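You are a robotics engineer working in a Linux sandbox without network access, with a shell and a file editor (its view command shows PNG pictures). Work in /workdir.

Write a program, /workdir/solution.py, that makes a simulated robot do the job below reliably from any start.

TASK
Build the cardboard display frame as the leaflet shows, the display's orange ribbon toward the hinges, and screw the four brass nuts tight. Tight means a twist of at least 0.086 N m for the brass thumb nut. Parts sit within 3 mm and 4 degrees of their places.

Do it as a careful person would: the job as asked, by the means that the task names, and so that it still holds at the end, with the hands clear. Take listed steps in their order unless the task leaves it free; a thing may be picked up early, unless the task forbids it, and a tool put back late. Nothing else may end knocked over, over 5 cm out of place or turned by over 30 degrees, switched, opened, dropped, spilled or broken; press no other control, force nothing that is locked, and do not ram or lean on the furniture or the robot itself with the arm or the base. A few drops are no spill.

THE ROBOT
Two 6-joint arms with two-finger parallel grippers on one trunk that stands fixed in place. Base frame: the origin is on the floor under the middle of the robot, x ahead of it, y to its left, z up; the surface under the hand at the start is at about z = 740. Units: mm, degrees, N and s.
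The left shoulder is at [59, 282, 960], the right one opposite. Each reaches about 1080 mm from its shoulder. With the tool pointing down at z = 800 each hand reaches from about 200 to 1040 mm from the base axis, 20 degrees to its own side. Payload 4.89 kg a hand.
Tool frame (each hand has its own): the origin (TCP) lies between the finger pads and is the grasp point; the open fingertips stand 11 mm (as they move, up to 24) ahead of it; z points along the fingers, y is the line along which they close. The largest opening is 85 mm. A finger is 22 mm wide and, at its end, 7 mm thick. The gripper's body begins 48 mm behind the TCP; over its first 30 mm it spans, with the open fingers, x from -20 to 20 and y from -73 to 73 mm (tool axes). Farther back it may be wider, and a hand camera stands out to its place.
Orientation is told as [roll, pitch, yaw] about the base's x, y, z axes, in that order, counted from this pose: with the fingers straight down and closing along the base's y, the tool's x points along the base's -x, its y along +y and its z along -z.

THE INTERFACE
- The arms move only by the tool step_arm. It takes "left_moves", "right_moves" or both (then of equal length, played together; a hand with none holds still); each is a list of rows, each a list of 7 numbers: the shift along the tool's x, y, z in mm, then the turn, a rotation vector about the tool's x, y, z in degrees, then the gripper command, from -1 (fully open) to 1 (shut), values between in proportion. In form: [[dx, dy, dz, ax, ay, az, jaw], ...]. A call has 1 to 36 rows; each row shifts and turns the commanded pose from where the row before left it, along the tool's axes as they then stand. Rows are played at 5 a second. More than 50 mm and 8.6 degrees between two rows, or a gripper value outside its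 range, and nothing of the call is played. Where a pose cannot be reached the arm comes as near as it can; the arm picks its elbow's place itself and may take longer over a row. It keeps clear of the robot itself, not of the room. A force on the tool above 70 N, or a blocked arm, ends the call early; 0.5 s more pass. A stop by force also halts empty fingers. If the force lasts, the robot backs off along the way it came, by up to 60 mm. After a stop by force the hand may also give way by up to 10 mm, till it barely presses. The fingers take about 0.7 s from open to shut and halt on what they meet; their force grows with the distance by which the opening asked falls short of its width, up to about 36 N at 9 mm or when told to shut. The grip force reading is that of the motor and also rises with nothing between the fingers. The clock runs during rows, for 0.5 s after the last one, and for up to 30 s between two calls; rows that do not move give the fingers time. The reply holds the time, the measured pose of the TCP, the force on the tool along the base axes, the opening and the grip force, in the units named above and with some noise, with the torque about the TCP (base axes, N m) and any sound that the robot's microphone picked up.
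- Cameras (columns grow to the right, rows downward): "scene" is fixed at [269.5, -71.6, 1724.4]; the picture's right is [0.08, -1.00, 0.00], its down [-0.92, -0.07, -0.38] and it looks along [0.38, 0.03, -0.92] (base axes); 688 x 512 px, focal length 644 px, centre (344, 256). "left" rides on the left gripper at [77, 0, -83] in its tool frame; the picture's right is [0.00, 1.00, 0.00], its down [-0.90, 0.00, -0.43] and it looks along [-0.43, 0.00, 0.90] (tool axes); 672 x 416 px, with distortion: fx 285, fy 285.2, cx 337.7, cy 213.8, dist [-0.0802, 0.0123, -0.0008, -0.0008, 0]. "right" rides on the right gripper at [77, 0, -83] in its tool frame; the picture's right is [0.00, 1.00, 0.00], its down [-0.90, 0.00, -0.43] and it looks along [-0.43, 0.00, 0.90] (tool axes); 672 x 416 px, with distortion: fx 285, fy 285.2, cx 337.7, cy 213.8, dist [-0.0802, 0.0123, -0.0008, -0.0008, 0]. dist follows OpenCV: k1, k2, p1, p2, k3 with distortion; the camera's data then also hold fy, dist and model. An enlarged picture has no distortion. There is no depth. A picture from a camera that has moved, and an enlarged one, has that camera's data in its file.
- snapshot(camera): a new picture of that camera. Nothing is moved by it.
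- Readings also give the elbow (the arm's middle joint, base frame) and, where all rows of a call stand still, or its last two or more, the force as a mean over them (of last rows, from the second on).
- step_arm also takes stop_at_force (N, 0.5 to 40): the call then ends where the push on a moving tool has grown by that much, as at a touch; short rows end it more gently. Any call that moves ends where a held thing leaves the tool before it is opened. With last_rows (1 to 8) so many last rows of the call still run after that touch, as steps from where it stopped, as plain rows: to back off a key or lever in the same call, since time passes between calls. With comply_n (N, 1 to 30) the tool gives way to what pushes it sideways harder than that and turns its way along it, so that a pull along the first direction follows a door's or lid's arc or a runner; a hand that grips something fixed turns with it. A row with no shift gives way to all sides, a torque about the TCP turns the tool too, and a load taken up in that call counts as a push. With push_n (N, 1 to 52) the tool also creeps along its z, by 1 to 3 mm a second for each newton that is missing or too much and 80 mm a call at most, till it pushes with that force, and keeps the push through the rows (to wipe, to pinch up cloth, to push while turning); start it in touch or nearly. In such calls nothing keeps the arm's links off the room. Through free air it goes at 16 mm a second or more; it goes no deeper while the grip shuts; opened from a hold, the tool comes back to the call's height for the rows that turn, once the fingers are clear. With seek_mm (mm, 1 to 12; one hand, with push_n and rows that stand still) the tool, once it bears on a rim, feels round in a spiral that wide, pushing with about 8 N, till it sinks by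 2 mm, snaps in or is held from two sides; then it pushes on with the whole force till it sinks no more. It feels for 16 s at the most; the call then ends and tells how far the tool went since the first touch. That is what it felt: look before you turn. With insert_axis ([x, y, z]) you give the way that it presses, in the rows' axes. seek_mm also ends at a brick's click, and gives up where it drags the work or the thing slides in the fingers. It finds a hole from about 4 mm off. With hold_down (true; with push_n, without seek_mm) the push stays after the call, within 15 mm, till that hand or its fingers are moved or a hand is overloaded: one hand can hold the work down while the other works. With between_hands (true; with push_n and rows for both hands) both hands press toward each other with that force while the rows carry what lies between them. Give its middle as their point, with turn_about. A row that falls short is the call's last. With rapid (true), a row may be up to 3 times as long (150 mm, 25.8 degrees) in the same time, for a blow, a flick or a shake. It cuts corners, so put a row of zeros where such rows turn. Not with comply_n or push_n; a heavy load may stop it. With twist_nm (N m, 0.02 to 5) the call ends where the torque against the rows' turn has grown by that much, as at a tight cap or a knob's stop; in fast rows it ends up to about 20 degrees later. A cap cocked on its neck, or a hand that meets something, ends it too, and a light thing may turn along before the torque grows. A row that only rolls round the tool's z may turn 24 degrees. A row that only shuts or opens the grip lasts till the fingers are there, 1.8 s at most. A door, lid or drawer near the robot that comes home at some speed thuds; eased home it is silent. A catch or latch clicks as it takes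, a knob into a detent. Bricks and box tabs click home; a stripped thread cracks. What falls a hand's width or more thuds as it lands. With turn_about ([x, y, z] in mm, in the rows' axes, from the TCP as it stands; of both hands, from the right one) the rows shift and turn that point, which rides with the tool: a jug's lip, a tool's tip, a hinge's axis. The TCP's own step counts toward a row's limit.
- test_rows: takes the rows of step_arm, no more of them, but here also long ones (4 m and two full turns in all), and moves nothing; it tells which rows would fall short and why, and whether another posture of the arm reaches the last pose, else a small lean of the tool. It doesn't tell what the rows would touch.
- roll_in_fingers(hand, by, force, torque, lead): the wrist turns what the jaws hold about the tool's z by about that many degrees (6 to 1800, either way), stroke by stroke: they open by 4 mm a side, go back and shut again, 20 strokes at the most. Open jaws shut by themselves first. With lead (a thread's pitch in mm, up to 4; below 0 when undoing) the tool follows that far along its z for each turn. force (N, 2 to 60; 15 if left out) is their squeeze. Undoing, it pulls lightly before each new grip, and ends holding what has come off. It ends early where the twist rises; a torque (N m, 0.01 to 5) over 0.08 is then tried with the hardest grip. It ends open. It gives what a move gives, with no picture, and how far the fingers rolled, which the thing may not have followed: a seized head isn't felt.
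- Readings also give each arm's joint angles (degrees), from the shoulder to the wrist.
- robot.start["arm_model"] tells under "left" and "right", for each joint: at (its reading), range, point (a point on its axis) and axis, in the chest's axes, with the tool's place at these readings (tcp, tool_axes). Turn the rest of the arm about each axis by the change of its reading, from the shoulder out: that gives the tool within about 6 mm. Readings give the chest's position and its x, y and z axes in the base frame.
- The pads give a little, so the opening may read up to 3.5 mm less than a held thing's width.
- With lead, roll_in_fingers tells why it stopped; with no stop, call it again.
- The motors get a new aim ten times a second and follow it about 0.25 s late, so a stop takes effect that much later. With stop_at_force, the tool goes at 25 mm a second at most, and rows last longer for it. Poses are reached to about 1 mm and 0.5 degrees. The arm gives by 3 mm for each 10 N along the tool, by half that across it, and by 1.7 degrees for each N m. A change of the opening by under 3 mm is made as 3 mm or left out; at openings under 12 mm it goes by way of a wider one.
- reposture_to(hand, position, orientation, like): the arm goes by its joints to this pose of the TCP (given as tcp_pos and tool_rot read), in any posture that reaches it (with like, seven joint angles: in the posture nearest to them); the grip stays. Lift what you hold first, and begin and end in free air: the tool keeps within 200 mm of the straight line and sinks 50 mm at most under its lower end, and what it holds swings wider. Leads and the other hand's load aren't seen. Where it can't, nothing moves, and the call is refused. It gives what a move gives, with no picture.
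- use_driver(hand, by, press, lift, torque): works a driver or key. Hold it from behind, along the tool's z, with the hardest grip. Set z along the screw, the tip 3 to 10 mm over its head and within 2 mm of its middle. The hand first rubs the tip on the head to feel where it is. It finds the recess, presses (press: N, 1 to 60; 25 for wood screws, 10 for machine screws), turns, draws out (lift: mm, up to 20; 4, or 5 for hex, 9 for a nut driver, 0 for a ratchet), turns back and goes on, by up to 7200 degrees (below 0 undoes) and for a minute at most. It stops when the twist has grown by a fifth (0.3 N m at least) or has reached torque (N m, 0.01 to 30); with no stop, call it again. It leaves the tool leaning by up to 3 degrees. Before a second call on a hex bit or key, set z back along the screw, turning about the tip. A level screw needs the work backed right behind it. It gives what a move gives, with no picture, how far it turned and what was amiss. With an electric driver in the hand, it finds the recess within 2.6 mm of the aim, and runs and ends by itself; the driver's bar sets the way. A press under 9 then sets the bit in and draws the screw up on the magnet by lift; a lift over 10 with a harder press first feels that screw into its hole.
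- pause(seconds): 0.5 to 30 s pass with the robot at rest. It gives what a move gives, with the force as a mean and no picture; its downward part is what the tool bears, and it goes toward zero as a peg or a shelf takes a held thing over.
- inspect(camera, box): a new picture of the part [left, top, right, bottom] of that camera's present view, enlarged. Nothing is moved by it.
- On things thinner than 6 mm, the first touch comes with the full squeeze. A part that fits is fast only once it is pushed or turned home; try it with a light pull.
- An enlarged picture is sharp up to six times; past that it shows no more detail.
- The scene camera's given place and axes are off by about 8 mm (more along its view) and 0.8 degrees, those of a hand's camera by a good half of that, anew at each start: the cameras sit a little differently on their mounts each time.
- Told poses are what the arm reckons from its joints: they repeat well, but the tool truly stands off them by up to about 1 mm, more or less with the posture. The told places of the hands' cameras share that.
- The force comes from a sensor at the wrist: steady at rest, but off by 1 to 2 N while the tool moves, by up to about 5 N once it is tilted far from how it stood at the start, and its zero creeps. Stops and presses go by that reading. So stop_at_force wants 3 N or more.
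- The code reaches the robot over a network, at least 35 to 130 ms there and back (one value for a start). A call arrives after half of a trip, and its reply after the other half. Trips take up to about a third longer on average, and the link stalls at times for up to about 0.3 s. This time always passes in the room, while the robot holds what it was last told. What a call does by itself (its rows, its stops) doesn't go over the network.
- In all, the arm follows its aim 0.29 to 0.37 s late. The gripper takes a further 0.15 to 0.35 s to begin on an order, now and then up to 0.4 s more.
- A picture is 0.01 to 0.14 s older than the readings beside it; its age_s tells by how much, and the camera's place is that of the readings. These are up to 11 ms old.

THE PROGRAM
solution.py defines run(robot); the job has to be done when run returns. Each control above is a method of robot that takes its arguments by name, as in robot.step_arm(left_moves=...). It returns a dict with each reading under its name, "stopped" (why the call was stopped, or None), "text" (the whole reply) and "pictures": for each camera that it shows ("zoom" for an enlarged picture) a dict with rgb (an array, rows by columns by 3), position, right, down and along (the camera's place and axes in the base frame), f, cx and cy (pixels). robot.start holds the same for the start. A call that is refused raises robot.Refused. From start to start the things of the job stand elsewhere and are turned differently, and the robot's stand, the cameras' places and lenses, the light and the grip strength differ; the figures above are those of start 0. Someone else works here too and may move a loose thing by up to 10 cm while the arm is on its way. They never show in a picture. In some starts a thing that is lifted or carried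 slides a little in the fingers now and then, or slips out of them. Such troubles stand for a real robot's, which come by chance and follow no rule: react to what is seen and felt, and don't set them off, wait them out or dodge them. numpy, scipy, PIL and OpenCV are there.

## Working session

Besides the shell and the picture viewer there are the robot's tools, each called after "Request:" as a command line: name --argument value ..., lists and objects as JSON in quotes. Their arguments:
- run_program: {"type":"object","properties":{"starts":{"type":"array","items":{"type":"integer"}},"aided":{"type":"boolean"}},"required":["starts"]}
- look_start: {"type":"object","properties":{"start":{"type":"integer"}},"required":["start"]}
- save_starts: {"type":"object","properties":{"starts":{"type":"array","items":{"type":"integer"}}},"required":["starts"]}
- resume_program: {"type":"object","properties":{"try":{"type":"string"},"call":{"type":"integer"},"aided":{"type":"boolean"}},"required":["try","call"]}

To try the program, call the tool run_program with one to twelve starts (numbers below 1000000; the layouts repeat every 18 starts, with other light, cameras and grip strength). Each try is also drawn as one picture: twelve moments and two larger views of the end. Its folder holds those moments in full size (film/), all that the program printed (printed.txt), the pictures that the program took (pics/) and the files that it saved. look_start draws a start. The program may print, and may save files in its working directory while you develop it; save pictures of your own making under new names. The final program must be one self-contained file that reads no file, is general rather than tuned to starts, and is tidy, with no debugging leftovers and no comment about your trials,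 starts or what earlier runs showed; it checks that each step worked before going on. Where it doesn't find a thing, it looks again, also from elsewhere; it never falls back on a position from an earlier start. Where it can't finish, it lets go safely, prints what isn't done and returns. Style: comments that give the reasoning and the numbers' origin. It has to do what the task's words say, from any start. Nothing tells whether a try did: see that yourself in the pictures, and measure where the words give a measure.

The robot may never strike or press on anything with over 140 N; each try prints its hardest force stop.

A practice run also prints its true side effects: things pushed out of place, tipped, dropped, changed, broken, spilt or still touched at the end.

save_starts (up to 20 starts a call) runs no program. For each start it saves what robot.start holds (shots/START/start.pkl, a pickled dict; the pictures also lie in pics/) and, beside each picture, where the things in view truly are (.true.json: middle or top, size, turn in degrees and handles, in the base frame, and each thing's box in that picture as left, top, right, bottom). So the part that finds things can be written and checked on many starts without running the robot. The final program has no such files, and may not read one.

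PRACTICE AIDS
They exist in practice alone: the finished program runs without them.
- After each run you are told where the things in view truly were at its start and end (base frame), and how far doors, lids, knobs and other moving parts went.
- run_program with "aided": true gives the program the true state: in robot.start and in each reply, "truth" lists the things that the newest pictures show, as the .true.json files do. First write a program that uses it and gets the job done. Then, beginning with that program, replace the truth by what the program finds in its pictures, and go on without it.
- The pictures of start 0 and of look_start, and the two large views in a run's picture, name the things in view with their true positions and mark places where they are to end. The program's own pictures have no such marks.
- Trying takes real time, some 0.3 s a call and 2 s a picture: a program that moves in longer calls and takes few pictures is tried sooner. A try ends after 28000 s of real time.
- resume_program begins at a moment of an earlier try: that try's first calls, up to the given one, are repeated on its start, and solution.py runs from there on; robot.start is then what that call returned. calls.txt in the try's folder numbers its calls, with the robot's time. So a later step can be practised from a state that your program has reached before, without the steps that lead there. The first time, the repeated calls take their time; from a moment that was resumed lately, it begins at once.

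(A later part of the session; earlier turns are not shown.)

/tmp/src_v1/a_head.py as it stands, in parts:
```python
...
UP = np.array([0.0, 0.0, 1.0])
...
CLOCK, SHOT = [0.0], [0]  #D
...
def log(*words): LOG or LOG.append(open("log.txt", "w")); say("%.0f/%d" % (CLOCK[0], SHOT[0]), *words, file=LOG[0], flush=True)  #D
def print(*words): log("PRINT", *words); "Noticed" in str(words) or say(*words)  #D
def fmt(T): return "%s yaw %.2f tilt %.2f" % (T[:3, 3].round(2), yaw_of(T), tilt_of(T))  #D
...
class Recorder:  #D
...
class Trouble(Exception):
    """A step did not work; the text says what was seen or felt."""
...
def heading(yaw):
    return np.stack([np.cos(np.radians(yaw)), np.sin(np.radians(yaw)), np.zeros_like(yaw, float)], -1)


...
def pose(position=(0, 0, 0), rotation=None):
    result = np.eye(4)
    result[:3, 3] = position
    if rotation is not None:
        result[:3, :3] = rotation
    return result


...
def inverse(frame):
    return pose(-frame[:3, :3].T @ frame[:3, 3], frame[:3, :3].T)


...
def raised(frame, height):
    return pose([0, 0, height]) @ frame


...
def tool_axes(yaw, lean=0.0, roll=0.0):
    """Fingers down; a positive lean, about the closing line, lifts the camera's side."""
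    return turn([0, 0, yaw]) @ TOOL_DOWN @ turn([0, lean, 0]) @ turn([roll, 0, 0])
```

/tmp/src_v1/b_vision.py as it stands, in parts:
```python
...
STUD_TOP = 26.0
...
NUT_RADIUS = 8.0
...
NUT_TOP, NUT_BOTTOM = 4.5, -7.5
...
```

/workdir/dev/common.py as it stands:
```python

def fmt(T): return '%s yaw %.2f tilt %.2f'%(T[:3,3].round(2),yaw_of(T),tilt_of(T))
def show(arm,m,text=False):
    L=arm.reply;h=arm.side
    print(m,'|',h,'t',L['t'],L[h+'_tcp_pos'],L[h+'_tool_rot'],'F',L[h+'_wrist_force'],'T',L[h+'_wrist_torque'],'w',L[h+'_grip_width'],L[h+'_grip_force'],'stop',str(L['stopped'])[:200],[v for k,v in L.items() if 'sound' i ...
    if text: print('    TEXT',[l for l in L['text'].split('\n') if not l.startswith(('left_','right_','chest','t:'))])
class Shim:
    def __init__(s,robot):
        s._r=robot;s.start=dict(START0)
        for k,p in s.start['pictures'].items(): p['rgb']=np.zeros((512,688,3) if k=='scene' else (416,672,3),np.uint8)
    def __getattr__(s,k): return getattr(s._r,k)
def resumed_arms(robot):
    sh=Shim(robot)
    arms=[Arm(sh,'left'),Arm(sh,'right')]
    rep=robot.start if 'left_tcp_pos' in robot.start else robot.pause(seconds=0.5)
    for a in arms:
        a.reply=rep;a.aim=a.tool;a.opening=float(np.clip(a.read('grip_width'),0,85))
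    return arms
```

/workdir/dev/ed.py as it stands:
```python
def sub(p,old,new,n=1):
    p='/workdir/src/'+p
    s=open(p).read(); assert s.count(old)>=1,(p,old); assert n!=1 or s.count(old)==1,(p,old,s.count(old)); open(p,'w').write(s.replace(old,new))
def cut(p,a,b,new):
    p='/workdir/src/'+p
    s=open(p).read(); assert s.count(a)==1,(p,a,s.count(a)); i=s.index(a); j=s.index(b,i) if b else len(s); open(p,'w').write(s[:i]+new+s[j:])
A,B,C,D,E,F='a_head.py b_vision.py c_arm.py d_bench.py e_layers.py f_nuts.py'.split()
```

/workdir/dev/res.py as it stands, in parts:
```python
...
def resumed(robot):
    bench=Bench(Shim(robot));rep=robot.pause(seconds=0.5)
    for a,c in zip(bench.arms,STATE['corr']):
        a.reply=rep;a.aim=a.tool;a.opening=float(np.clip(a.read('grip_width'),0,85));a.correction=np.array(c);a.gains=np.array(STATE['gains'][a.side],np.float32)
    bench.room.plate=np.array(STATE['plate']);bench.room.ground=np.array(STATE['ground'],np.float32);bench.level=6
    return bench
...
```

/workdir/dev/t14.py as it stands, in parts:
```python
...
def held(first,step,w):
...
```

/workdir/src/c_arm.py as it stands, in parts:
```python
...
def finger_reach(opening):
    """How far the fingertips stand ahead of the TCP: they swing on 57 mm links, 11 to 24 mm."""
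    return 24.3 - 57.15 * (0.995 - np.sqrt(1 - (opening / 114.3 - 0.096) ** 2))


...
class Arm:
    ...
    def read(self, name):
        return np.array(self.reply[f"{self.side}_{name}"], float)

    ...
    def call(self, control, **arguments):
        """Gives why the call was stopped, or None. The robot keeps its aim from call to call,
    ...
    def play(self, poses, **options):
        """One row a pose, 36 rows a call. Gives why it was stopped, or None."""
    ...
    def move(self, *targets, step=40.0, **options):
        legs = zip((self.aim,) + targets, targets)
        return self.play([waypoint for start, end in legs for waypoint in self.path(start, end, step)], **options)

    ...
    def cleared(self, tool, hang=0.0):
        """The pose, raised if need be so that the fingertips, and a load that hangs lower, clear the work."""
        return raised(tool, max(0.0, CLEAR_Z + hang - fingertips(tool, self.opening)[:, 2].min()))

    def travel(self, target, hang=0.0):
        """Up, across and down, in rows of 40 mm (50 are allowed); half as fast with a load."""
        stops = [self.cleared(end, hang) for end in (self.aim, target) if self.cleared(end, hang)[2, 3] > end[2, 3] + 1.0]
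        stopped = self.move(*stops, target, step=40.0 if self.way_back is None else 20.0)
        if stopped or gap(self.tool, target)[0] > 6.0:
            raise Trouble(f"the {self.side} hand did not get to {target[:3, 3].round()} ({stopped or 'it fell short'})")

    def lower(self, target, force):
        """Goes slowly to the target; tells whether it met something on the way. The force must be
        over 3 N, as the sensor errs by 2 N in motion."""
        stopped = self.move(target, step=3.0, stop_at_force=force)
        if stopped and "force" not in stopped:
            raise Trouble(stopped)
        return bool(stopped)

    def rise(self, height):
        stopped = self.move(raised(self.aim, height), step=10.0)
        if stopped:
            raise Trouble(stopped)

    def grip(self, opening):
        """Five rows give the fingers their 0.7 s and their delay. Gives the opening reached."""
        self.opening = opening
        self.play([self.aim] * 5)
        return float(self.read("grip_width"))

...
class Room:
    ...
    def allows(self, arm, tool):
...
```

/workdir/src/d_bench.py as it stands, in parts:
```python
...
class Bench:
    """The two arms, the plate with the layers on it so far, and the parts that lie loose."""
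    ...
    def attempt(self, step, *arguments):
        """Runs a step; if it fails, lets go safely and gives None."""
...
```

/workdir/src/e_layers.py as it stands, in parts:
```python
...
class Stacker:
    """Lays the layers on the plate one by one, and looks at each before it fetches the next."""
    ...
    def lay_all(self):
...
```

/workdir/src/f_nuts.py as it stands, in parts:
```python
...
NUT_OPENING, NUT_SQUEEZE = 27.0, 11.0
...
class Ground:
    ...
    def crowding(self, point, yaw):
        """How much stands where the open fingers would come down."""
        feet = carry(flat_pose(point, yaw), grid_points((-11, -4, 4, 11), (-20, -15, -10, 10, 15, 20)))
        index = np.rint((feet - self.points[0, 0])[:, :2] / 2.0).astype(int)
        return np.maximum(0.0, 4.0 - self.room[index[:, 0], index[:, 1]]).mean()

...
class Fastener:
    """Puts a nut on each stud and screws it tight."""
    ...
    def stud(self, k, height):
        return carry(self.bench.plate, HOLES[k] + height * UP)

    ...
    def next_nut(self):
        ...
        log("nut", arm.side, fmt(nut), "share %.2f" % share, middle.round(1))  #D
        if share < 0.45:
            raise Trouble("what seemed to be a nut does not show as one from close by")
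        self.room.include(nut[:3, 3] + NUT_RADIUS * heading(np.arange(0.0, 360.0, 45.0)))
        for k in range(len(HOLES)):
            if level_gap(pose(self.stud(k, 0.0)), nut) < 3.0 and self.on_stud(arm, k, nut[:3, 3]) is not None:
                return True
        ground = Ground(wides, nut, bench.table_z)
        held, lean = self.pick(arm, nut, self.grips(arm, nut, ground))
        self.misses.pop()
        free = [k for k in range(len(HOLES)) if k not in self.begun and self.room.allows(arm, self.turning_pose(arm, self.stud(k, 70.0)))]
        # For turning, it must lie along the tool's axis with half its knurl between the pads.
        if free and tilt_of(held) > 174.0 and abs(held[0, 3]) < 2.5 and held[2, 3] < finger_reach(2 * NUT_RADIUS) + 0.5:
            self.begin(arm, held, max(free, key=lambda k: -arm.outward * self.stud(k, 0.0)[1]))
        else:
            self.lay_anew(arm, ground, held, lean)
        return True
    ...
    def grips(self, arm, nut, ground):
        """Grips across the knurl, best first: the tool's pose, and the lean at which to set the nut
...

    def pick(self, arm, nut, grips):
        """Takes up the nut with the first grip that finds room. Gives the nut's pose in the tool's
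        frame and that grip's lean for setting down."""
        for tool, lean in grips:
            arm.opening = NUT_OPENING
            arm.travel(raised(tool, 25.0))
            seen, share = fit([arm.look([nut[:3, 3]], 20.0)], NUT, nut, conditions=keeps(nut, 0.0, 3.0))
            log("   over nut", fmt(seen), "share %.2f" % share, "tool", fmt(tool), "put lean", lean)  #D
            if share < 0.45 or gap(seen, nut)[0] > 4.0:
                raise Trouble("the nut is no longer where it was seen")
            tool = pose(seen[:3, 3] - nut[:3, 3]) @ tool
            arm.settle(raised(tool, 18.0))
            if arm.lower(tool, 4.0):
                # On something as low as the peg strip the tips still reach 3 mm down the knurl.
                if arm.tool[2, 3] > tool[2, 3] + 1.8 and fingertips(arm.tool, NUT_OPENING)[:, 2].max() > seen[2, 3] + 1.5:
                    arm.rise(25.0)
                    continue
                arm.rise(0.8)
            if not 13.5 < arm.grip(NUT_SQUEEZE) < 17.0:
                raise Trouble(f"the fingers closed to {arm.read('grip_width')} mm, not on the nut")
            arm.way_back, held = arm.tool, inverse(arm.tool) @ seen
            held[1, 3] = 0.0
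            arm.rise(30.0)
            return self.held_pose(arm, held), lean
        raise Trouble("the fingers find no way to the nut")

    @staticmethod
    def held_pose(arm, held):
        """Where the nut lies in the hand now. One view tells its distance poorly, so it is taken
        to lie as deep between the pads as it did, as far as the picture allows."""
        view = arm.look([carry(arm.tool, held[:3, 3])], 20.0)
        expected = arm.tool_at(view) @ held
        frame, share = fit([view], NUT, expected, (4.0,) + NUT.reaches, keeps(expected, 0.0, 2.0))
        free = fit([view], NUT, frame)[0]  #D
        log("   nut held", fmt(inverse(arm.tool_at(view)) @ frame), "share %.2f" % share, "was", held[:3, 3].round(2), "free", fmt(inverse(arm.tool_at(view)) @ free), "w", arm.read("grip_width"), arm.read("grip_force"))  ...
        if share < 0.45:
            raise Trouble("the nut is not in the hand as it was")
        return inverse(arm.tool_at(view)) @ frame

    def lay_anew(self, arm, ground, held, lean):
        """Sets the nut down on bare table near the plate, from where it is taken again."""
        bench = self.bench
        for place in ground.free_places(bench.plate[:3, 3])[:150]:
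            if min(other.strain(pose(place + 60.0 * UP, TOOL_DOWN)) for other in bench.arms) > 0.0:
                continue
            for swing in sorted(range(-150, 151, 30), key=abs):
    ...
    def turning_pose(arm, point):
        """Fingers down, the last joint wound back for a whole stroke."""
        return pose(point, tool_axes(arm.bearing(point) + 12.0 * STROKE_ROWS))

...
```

View /workdir/view/t18.png

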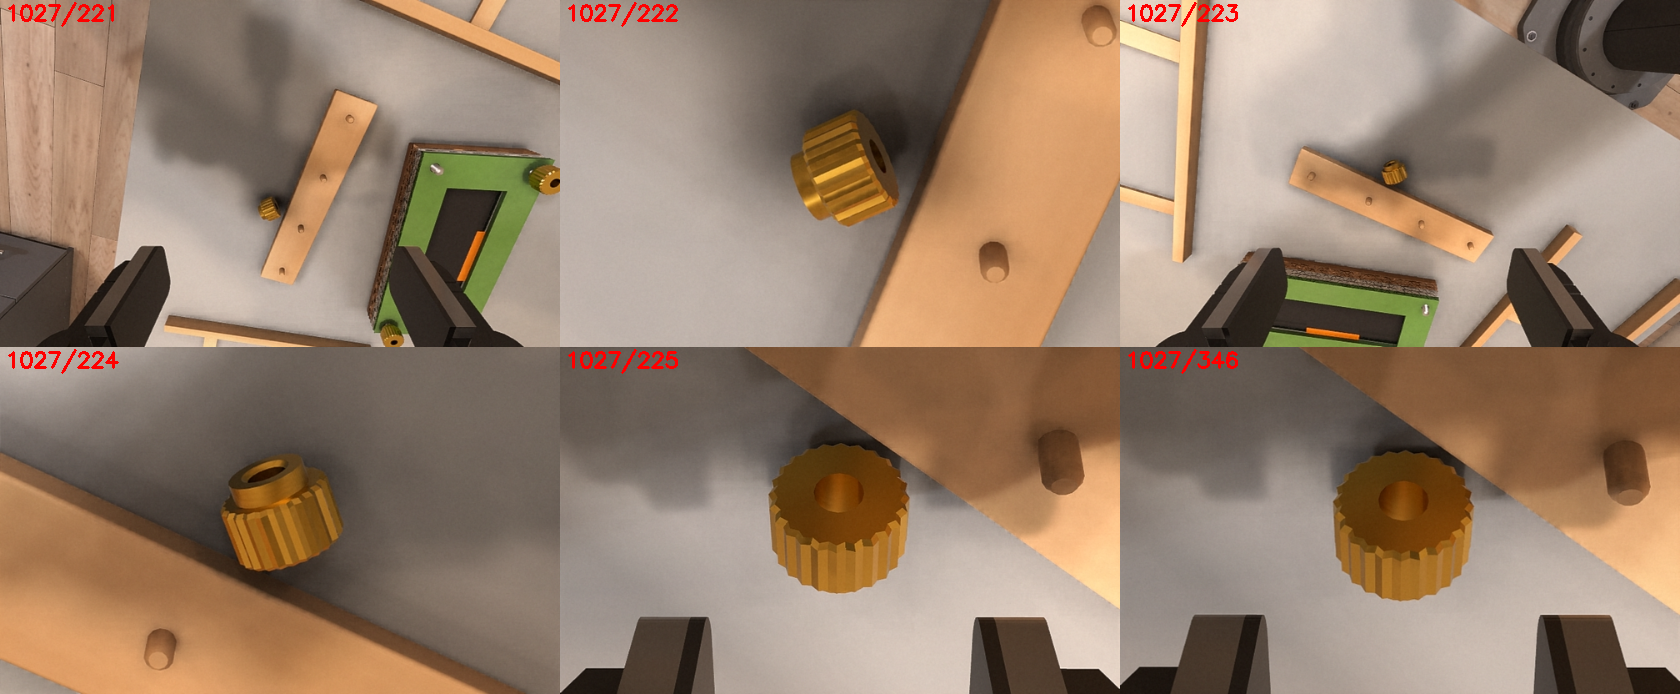

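```bash
cd /workdir; cat dev/res.py; echo ------; cat dev/mkres.py; echo ------; cat dev/exp.py; ls runs/061_start1027 | head; awk '$2+0>665 && $2+0<690' runs/061_start1027/calls.txt | head -30; head -3 runs/061_start1027/calls.txt
```

```text
"""usage: res.py run [exp.py] -> solution.py that resumes the nut phase of that run; prints the call number"""
import sys,pickle,glob,numpy as np
d=glob.glob(f'/workdir/runs/{sys.argv[1]}')[0]
S=pickle.load(open(d+'/state.pkl','rb'))
def conv(x):
    if isinstance(x,dict): return {k:conv(v) for k,v in x.items() if k not in('rgb','text','truth')}
    if isinstance(x,np.ndarray): return x.tolist()
    if isinstance(x,(list,tuple)): return [conv(v) for v in x]
    if isinstance(x,np.generic): return x.item()
    return x
src=''.join(open(f).read() for f in sorted(glob.glob('/workdir/src/[a-z]_*.py'))).replace('def run(robot):','def full_run(robot):')
import cv2
G={};exec(src,G)
S['gains']={c:G['colour_gains']({'rgb':cv2.imread(f'{d}/pics/000_{c}.png')[...,::-1]}) for c in ('left','right')}
src+='\nSTATE='+repr(conv(S))+'''
class Shim:
    def __init__(s,robot):
        s._r=robot;s.start=dict(STATE['start'])
        s.start['pictures']={c:dict(p,rgb=np.full((512,688,3) if c=='scene' else (416,672,3),128,np.uint8)) for c,p in STATE['pics'].items()}
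    def __getattr__(s,k): return getattr(s._r,k)
def resumed(robot):
    bench=Bench(Shim(robot));rep=robot.pause(seconds=0.5)
    for a,c in zip(bench.arms,STATE['corr']):
        a.reply=rep;a.aim=a.tool;a.opening=float(np.clip(a.read('grip_width'),0,85));a.correction=np.array(c);a.gains=np.array(STATE['gains'][a.side],np.float32)
    bench.room.plate=np.array(STATE['plate']);bench.room.ground=np.array(STATE['ground'],np.float32);bench.level=6
    return bench
def run(robot):
    bench=resumed(robot);f=Fastener(bench);f.fasten_all()
    for arm in bench.arms: bench.attempt(bench.park,arm)
    log("end");print("tight",f.tight)
'''
if len(sys.argv)>2: src+=open(sys.argv[2]).read()
compile(src,'solution.py','exec');open('/workdir/solution.py','w').write(src)
L=[l.split() for l in open(d+'/calls.txt') if l[0].isdigit()]
print(S['t'],[l for l in L if abs(float(l[1])-S['t'])<2])
------
"""usage: mkres.py start exp.py  -> solution.py with the start's static data embedded (for resume experiments)"""
import sys,pickle,glob,numpy as np
n=int(sys.argv[1])%18
S=pickle.load(open(f'/workdir/shots/{n}/start.pkl','rb'))
def conv(x):
    if isinstance(x,dict): return {k:conv(v) for k,v in x.items() if k not in('rgb','text','truth')}
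    if isinstance(x,np.ndarray): return x.tolist()
    if isinstance(x,(list,tuple)): return [conv(v) for v in x]
    if isinstance(x,np.generic): return x.item()
    return x
src=''.join(open(f).read() for f in sorted(glob.glob('/workdir/src/[a-z]_*.py')))
src+='\nSTART0='+repr(conv(S))+'\n'+open('/workdir/dev/common.py').read()+open(sys.argv[2]).read()
open('/workdir/solution.py','w').write(src)
------
"""usage: exp.py file.py -> solution.py = library (without run) + experiment"""
import sys,glob
src=''.join(open(f).read() for f in sorted(glob.glob('/workdir/src/[a-z]_*.py')))
src=src.replace('def run(robot):','def full_run(robot):')+'\n\n'+open(sys.argv[1]).read()
compile(src,'solution.py','exec');open('/workdir/solution.py','w').write(src)
calls.txt
film
film.png
log.txt
pics
poses.txt
printed.txt
replies.pkl
solution.py
state.pkl
538 666.3 s step_arm
539 667.4 s pause
540 667.5 s inspect
541 672.0 s step_arm
542 673.0 s pause
543 673.1 s inspect
544 673.4 s inspect
545 673.5 s inspect
546 675.6 s step_arm
547 676.7 s pause
548 676.7 s inspect
549 678.4 s step_arm
550 679.3 s step_arm
551 681.3 s step_arm
552 682.2 s step_arm
553 685.6 s step_arm
554 685.6 s inspect
555 685.7 s inspect
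556 685.8 s inspect
557 685.9 s inspect
558 686.0 s inspect
559 686.0 s inspect
560 686.1 s inspect
561 686.2 s inspect
562 686.3 s inspect
1 3.4 s step_arm
2 5.8 s step_arm
3 5.9 s inspect
```

```bash
cd /workdir; cat > /tmp/e4.py <<'EOF'
exec(open('/workdir/dev/ed.py').read())
sub(F,'held, lean = self.pick(arm, nut, self.grips(arm, nut, ground))','held, lean = self.pick(arm, nut, ground)')
sub(F,'''    def pick(self, arm, nut, grips):''','''    def pick(self, arm, nut, ground):''')
sub(F,'''        for tool, lean in grips:
''','''        for tool, lean in self.grips(arm, nut, ground):
''')
sub(F,'''            return self.held_pose(arm, held), lean
        raise Trouble("the fingers find no way to the nut")
''','''            return self.held_pose(arm, held), lean
        return self.pinch(arm, nut, ground), 0.0

    def pinch(self, arm, nut, ground):
        """Takes up a hemmed-in nut from its freest side, however that turns it between the pads:
        it measures 12 mm from face to face and 19 across its corners. Gives its rough pose in the hand."""
        middle = nut[:3, 3] + (finger_reach(2 * NUT_RADIUS) - 4.0) * UP
        options = [(middle + aside * heading(yaw), yaw) for aside in (0, 4, -4, 8, -8) for yaw in np.arange(0.0, 360.0, 10.0)]
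        tools = (pose(point, tool_axes(yaw)) for point, yaw in sorted(options, key=lambda option: ground.crowding(*option)))
        tool = next((tool for tool in tools if self.room.allows(arm, tool) and self.room.allows(arm, raised(tool, 40.0))), None)
        if tool is None:
            raise Trouble("the nut lies out of reach")
        log("   pinch", fmt(tool), (tool[:3, 3] - middle).round(1))  #D
        arm.opening = NUT_OPENING
        arm.travel(raised(tool, 25.0))
        if arm.lower(tool, 4.0) or not 9.5 < arm.grip(7.0) < 20.0:
            raise Trouble("the fingers find no way to the nut")
        arm.way_back, held = arm.tool, inverse(arm.tool) @ nut
        log("   pinched", arm.read("grip_width"), arm.read("grip_force"))  #D
        arm.rise(30.0)
        return held
''')
EOF
python /tmp/e4.py && cat > /tmp/x1027.py <<'EOF'
def run(robot):
    bench=resumed(robot);f=Fastener(bench);f.begun={0,1,3}
    bench.room.stack_height=42.0
    for _ in range(6):
        if len(f.begun)<4: bench.attempt(f.next_nut)
    for arm in bench.arms: bench.attempt(bench.park,arm)
    log("end");print("begun",f.begun)
EOF
python dev/res.py 061_start1027 /tmp/x1027.py && echo built
```

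```text
452.7 [['366', '451.7', 's', 'step_arm'], ['367', '452.7', 's', 'pause'], ['368', '452.8', 's', 'inspect'], ['369', '453.0', 's', 'inspect'], ['370', '453.1', 's', 'inspect'], ['371', '453.4', 's', 'inspect'], ['372', '453.5', 's', 'inspect']]
built
```

Request:
resume_program --try "061_start1027" --call 553

```text
start 1027: the program ran to its end; ended at 830 s after 105 calls; force stops 0; side effects: none; picture: runs/062_start1027/film.png
truly, at the start (base frame, mm): oak back plate middle [665.0, 36.0, 756.0], turned -28.0 degrees; brown spacer sheet middle [453.0, 85.0, 754.0], turned -44.0 degrees; brown spacer sheet middle [781.0, -123.0, 754.0], turned -39.0 degrees; white frame sheet middle [713.0, -210.0, 754.0], turned -40.0 degrees; white frame sheet middle [530.0, 163.0, 754.0], turned -44.0 degrees; green bezel sheet middle [608.0, 240.0, 754.0], turned -45.0 degrees; display panel middle [855.0, 46.0, 747.0], turned 139.0 degrees; brass thumb nut middle [735.0, 103.0, 746.0], turned 146.0 degrees; brass thumb nut middle [578.0, -82.0, 746.0], turned 42.0 degrees; brass thumb nut middle [521.0, -76.0, 746.0], turned -151.0 degrees; brass thumb nut middle [726.0, 165.0, 746.0], turned -103.0 degrees; frame leaflet middle [885.0, 243.0, 873.0], turned -42.0 degrees; sheet rest middle [747.0, -166.0, 746.0], turned -38.0 degrees; sheet rest middle [530.0, 163.0, 746.0], turned -45.0 degrees; peg strip middle [587.0, -42.0, 747.0], turned -45.0 degrees; mailer left inner wall middle [874.0, -273.0, 741.0], turned to 0.0 degrees (shut 90.0, open 0.0)
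truly, at the end (base frame, mm): oak back plate middle [667.0, 38.0, 756.0], turned -29.0 degrees; brown spacer sheet middle [663.0, 31.0, 749.0], turned -29.0 degrees; brown spacer sheet middle [663.0, 31.0, 752.0], turned -29.0 degrees; white frame sheet middle [664.0, 30.0, 759.0], turned -29.0 degrees; white frame sheet middle [664.0, 30.0, 756.0], turned -29.0 degrees; green bezel sheet middle [663.0, 31.0, 763.0], turned -29.0 degrees; display panel middle [663.0, 31.0, 754.0], turned -30.0 degrees; brass thumb nut middle [738.0, 25.0, 774.0], turned -42.0 degrees; brass thumb nut middle [589.0, 36.0, 774.0], turned -30.0 degrees; brass thumb nut middle [619.0, 91.0, 774.0], turned 72.0 degrees; brass thumb nut middle [708.0, -29.0, 774.0], turned 63.0 degrees; sheet rest middle [530.0, 163.0, 746.0], turned -45.0 degrees
truly, parts that move: mailer left inner wall turns from 90 (shut) to 0 (open) degrees: 0 at the start, 0 to 0 on the way, 0 at the end; mailer left wall top turns from 90 (shut) to 0 (open) degrees: 0 at the start, 0 to 0 on the way, 0 at the end; mailer left front ear turns from 90 (shut) to 0 (open) degrees: -0 at the start, -0 to -0 on the way, -0 at the end; mailer left outer wall turns from 90 (shut) to 0 (open) degrees: -0 at the start, -0 to -0 on the way, -0 at the end
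begun {0, 1, 2, 3}
```

```bash
cd /workdir; grep -v "outline shares\|joint\|tips share\|overview\|  stroke\| plate " runs/062_start1027/log.txt | cut -c1-200
```

```text
0/9 spots [[555.0, -53.0], [905.0, 298.0]]
703/16    crossing [577.8 -71.4 749.6] miss 0.6
703/16 nut right [578.1  -70.43 747.51] yaw 1.06 tilt 89.07 share 0.89 [577.8 -71.4 749.6]
712/17    over nut [578.07 -70.58 747.46] yaw 1.05 tilt 91.30 share 0.80 tool [577.92 -61.1  767.52] yaw 91.06 tilt 155.00 put lean 50.0
714/17    stop right 715.7 stopped in row 7 (right hand): the force on the tool changed by as much as was asked; the commanded pose now l [-1.5  0.8  1.3]
717/17    pinch [571.97 -75.57 768.04] yaw 40.00 tilt 180.00 [-6.1 -5.1  0. ]
724/17    pinched 17.7 38.9
726/17    lay anew [675.59 -75.28 767.41] yaw 40.00 tilt 180.00 nut [682.1  -70.43 747.42] yaw 1.16 tilt 89.15
728/17    stop right 730.7 stopped in row 8 (right hand): the force on the tool changed by as much as was asked; the commanded pose now l [-0.1 -0.1  0.4]
746/24    crossing [685.1 -70.4 749.8] miss 0.0
746/24 nut right [685.88 -69.39 747.37] yaw 1.98 tilt 88.97 share 0.91 [685.1 -70.4 749.8]
754/25    over nut [685.8  -69.82 747.33] yaw 2.18 tilt 91.29 share 0.82 tool [685.56 -60.07 767.37] yaw 91.98 tilt 155.00 put lean 50.0
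761/26    nut held [ 0.49 -0.04 22.53] yaw 90.13 tilt 114.28 share 0.70 was [ 0.47  0.   22.37] free [-0.69 -0.03 24.33] yaw 90.65 tilt 110.95 w 15.5 25.3
761/26    lay anew [695.22 -92.28 764.16] yaw 121.98 tilt 130.00 nut [685.88 -77.39 750.05] yaw 31.99 tilt 15.72
765/26    stop right 767.9 stopped in row 8 (right hand): the force on the tool changed by as much as was asked; the commanded pose now l [ 1.9 -2.6  1.2]
784/33    crossing [688.9 -80.4 750. ] miss 0.0
784/33 nut right [688.38 -80.28 747.  ] yaw 0.06 tilt 0.78 share 0.94 [688.9 -80.4 750. ]
787/34    over nut [688.69 -80.53 746.97] yaw 0.06 tilt 1.28 share 0.97 tool [688.38 -80.28 768.03] yaw -120.00 tilt 180.00 put lean 0.0
796/35    nut held [ 0.2   0.01 20.47] yaw -120.14 tilt 177.59 share 0.93 was [ 0.24  0.   20.33] free [-1.17  0.01 22.27] yaw -120.14 tilt 177.69 w 15.5 25.4
801/36    near studs [ 0.13 -0.13  0.  ] share 1.00
801/37    nut held [ 0.12 -0.02 20.61] yaw -120.13 tilt 177.27 share 0.91 was [ 0.2   0.01 20.47] free [-1.27 -0.01 22.41] yaw -120.14 tilt 177.65 w 15.5 25.9
804/37    stop right 805.3 stopped in row 4 (right hand): the force on the tool changed by as much as was asked; the commanded pose now l [-0.1 -0.6  0.3]
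805/37    on stud 2 touched True sunk 3.25 [0.08 0.05] [-0.1 -0.6  0.3]
826/38    nut on stud 2 [ 0.24 -0.34 28.85] yaw 29.22 tilt 2.15 share 0.93 off expected [-0.1  -0.38  0.71]
830/38 end
830/38 PRINT begun {0, 1, 2, 3}
```

```bash
cd /workdir; cat > dev/x_nutdrop.py <<'EOF'
class NutDropper(Fastener):
    def __init__(self, bench, rng):
        super().__init__(bench); self.rng, self.dropped = rng, set()
    def begin(self, arm, held, k):
        n = len(self.begun)
        if n not in self.dropped:
            self.dropped.add(n)
            over = raised(self.turning_pose(arm, self.stud(k, STUD_TOP - NUT_BOTTOM)) @ pose(-held[:3, 3]), 22.0)
            up = arm.cleared(arm.aim, 6.0)
            arm.move(up, step=20.0)
            path = arm.path(up, over, 20.0)
            i = int(self.rng.integers(0, len(path)))
            if i: arm.play(path[:i])
            log("PRINT DROP nut", (inverse(self.bench.plate) @ arm.tool @ held)[:3, 3].round())
            arm.way_back = None
            arm.opening = 21.0
            arm.play((path[i:] + [path[-1]] * 4)[:4])
            arm.call("pause", seconds=1.0)
            raise Trouble("test drop")
        return super().begin(arm, held, k)

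def run(robot):
    rng = np.random.default_rng(int(np.asarray(robot.start["pictures"]["scene"]["rgb"], np.int64).sum()))
    robot = Recorder(robot)
    bench = Bench(robot)
    if all(any(bench.attempt(bench.calibrate, arm) for _ in range(4)) for arm in bench.arms):
        Stacker(bench).lay_all()
    __import__("pickle").dump(dict(start={k: v for k, v in robot.start.items() if k != "pictures"}, pics={c: {k: v for k, v in p.items() if k != "rgb"} for c, p in robot.start["pictures"].items()}, corr=[a.correction for a in bench.arms], plate=bench.plate, ground=bench.room.ground, t=CLOCK[0]), open("state.pkl", "wb"))
    f = NutDropper(bench, rng)
    bench.room.stack_height = 42.0
    for _ in range(26):
        if bench.level == 6 and len(f.begun) < 4 and CLOCK[0] < 1700 and bench.attempt(f.next_nut) is False:
            break
    for arm in bench.arms:
        bench.attempt(bench.park, arm)
    print("level", bench.level, "begun", len(f.begun))
EOF
python dev/exp.py dev/x_nutdrop.py && python dev/names.py | grep -v "unused local"
```

```text
unused globals {'run', 'full_run'}
max line 321
```

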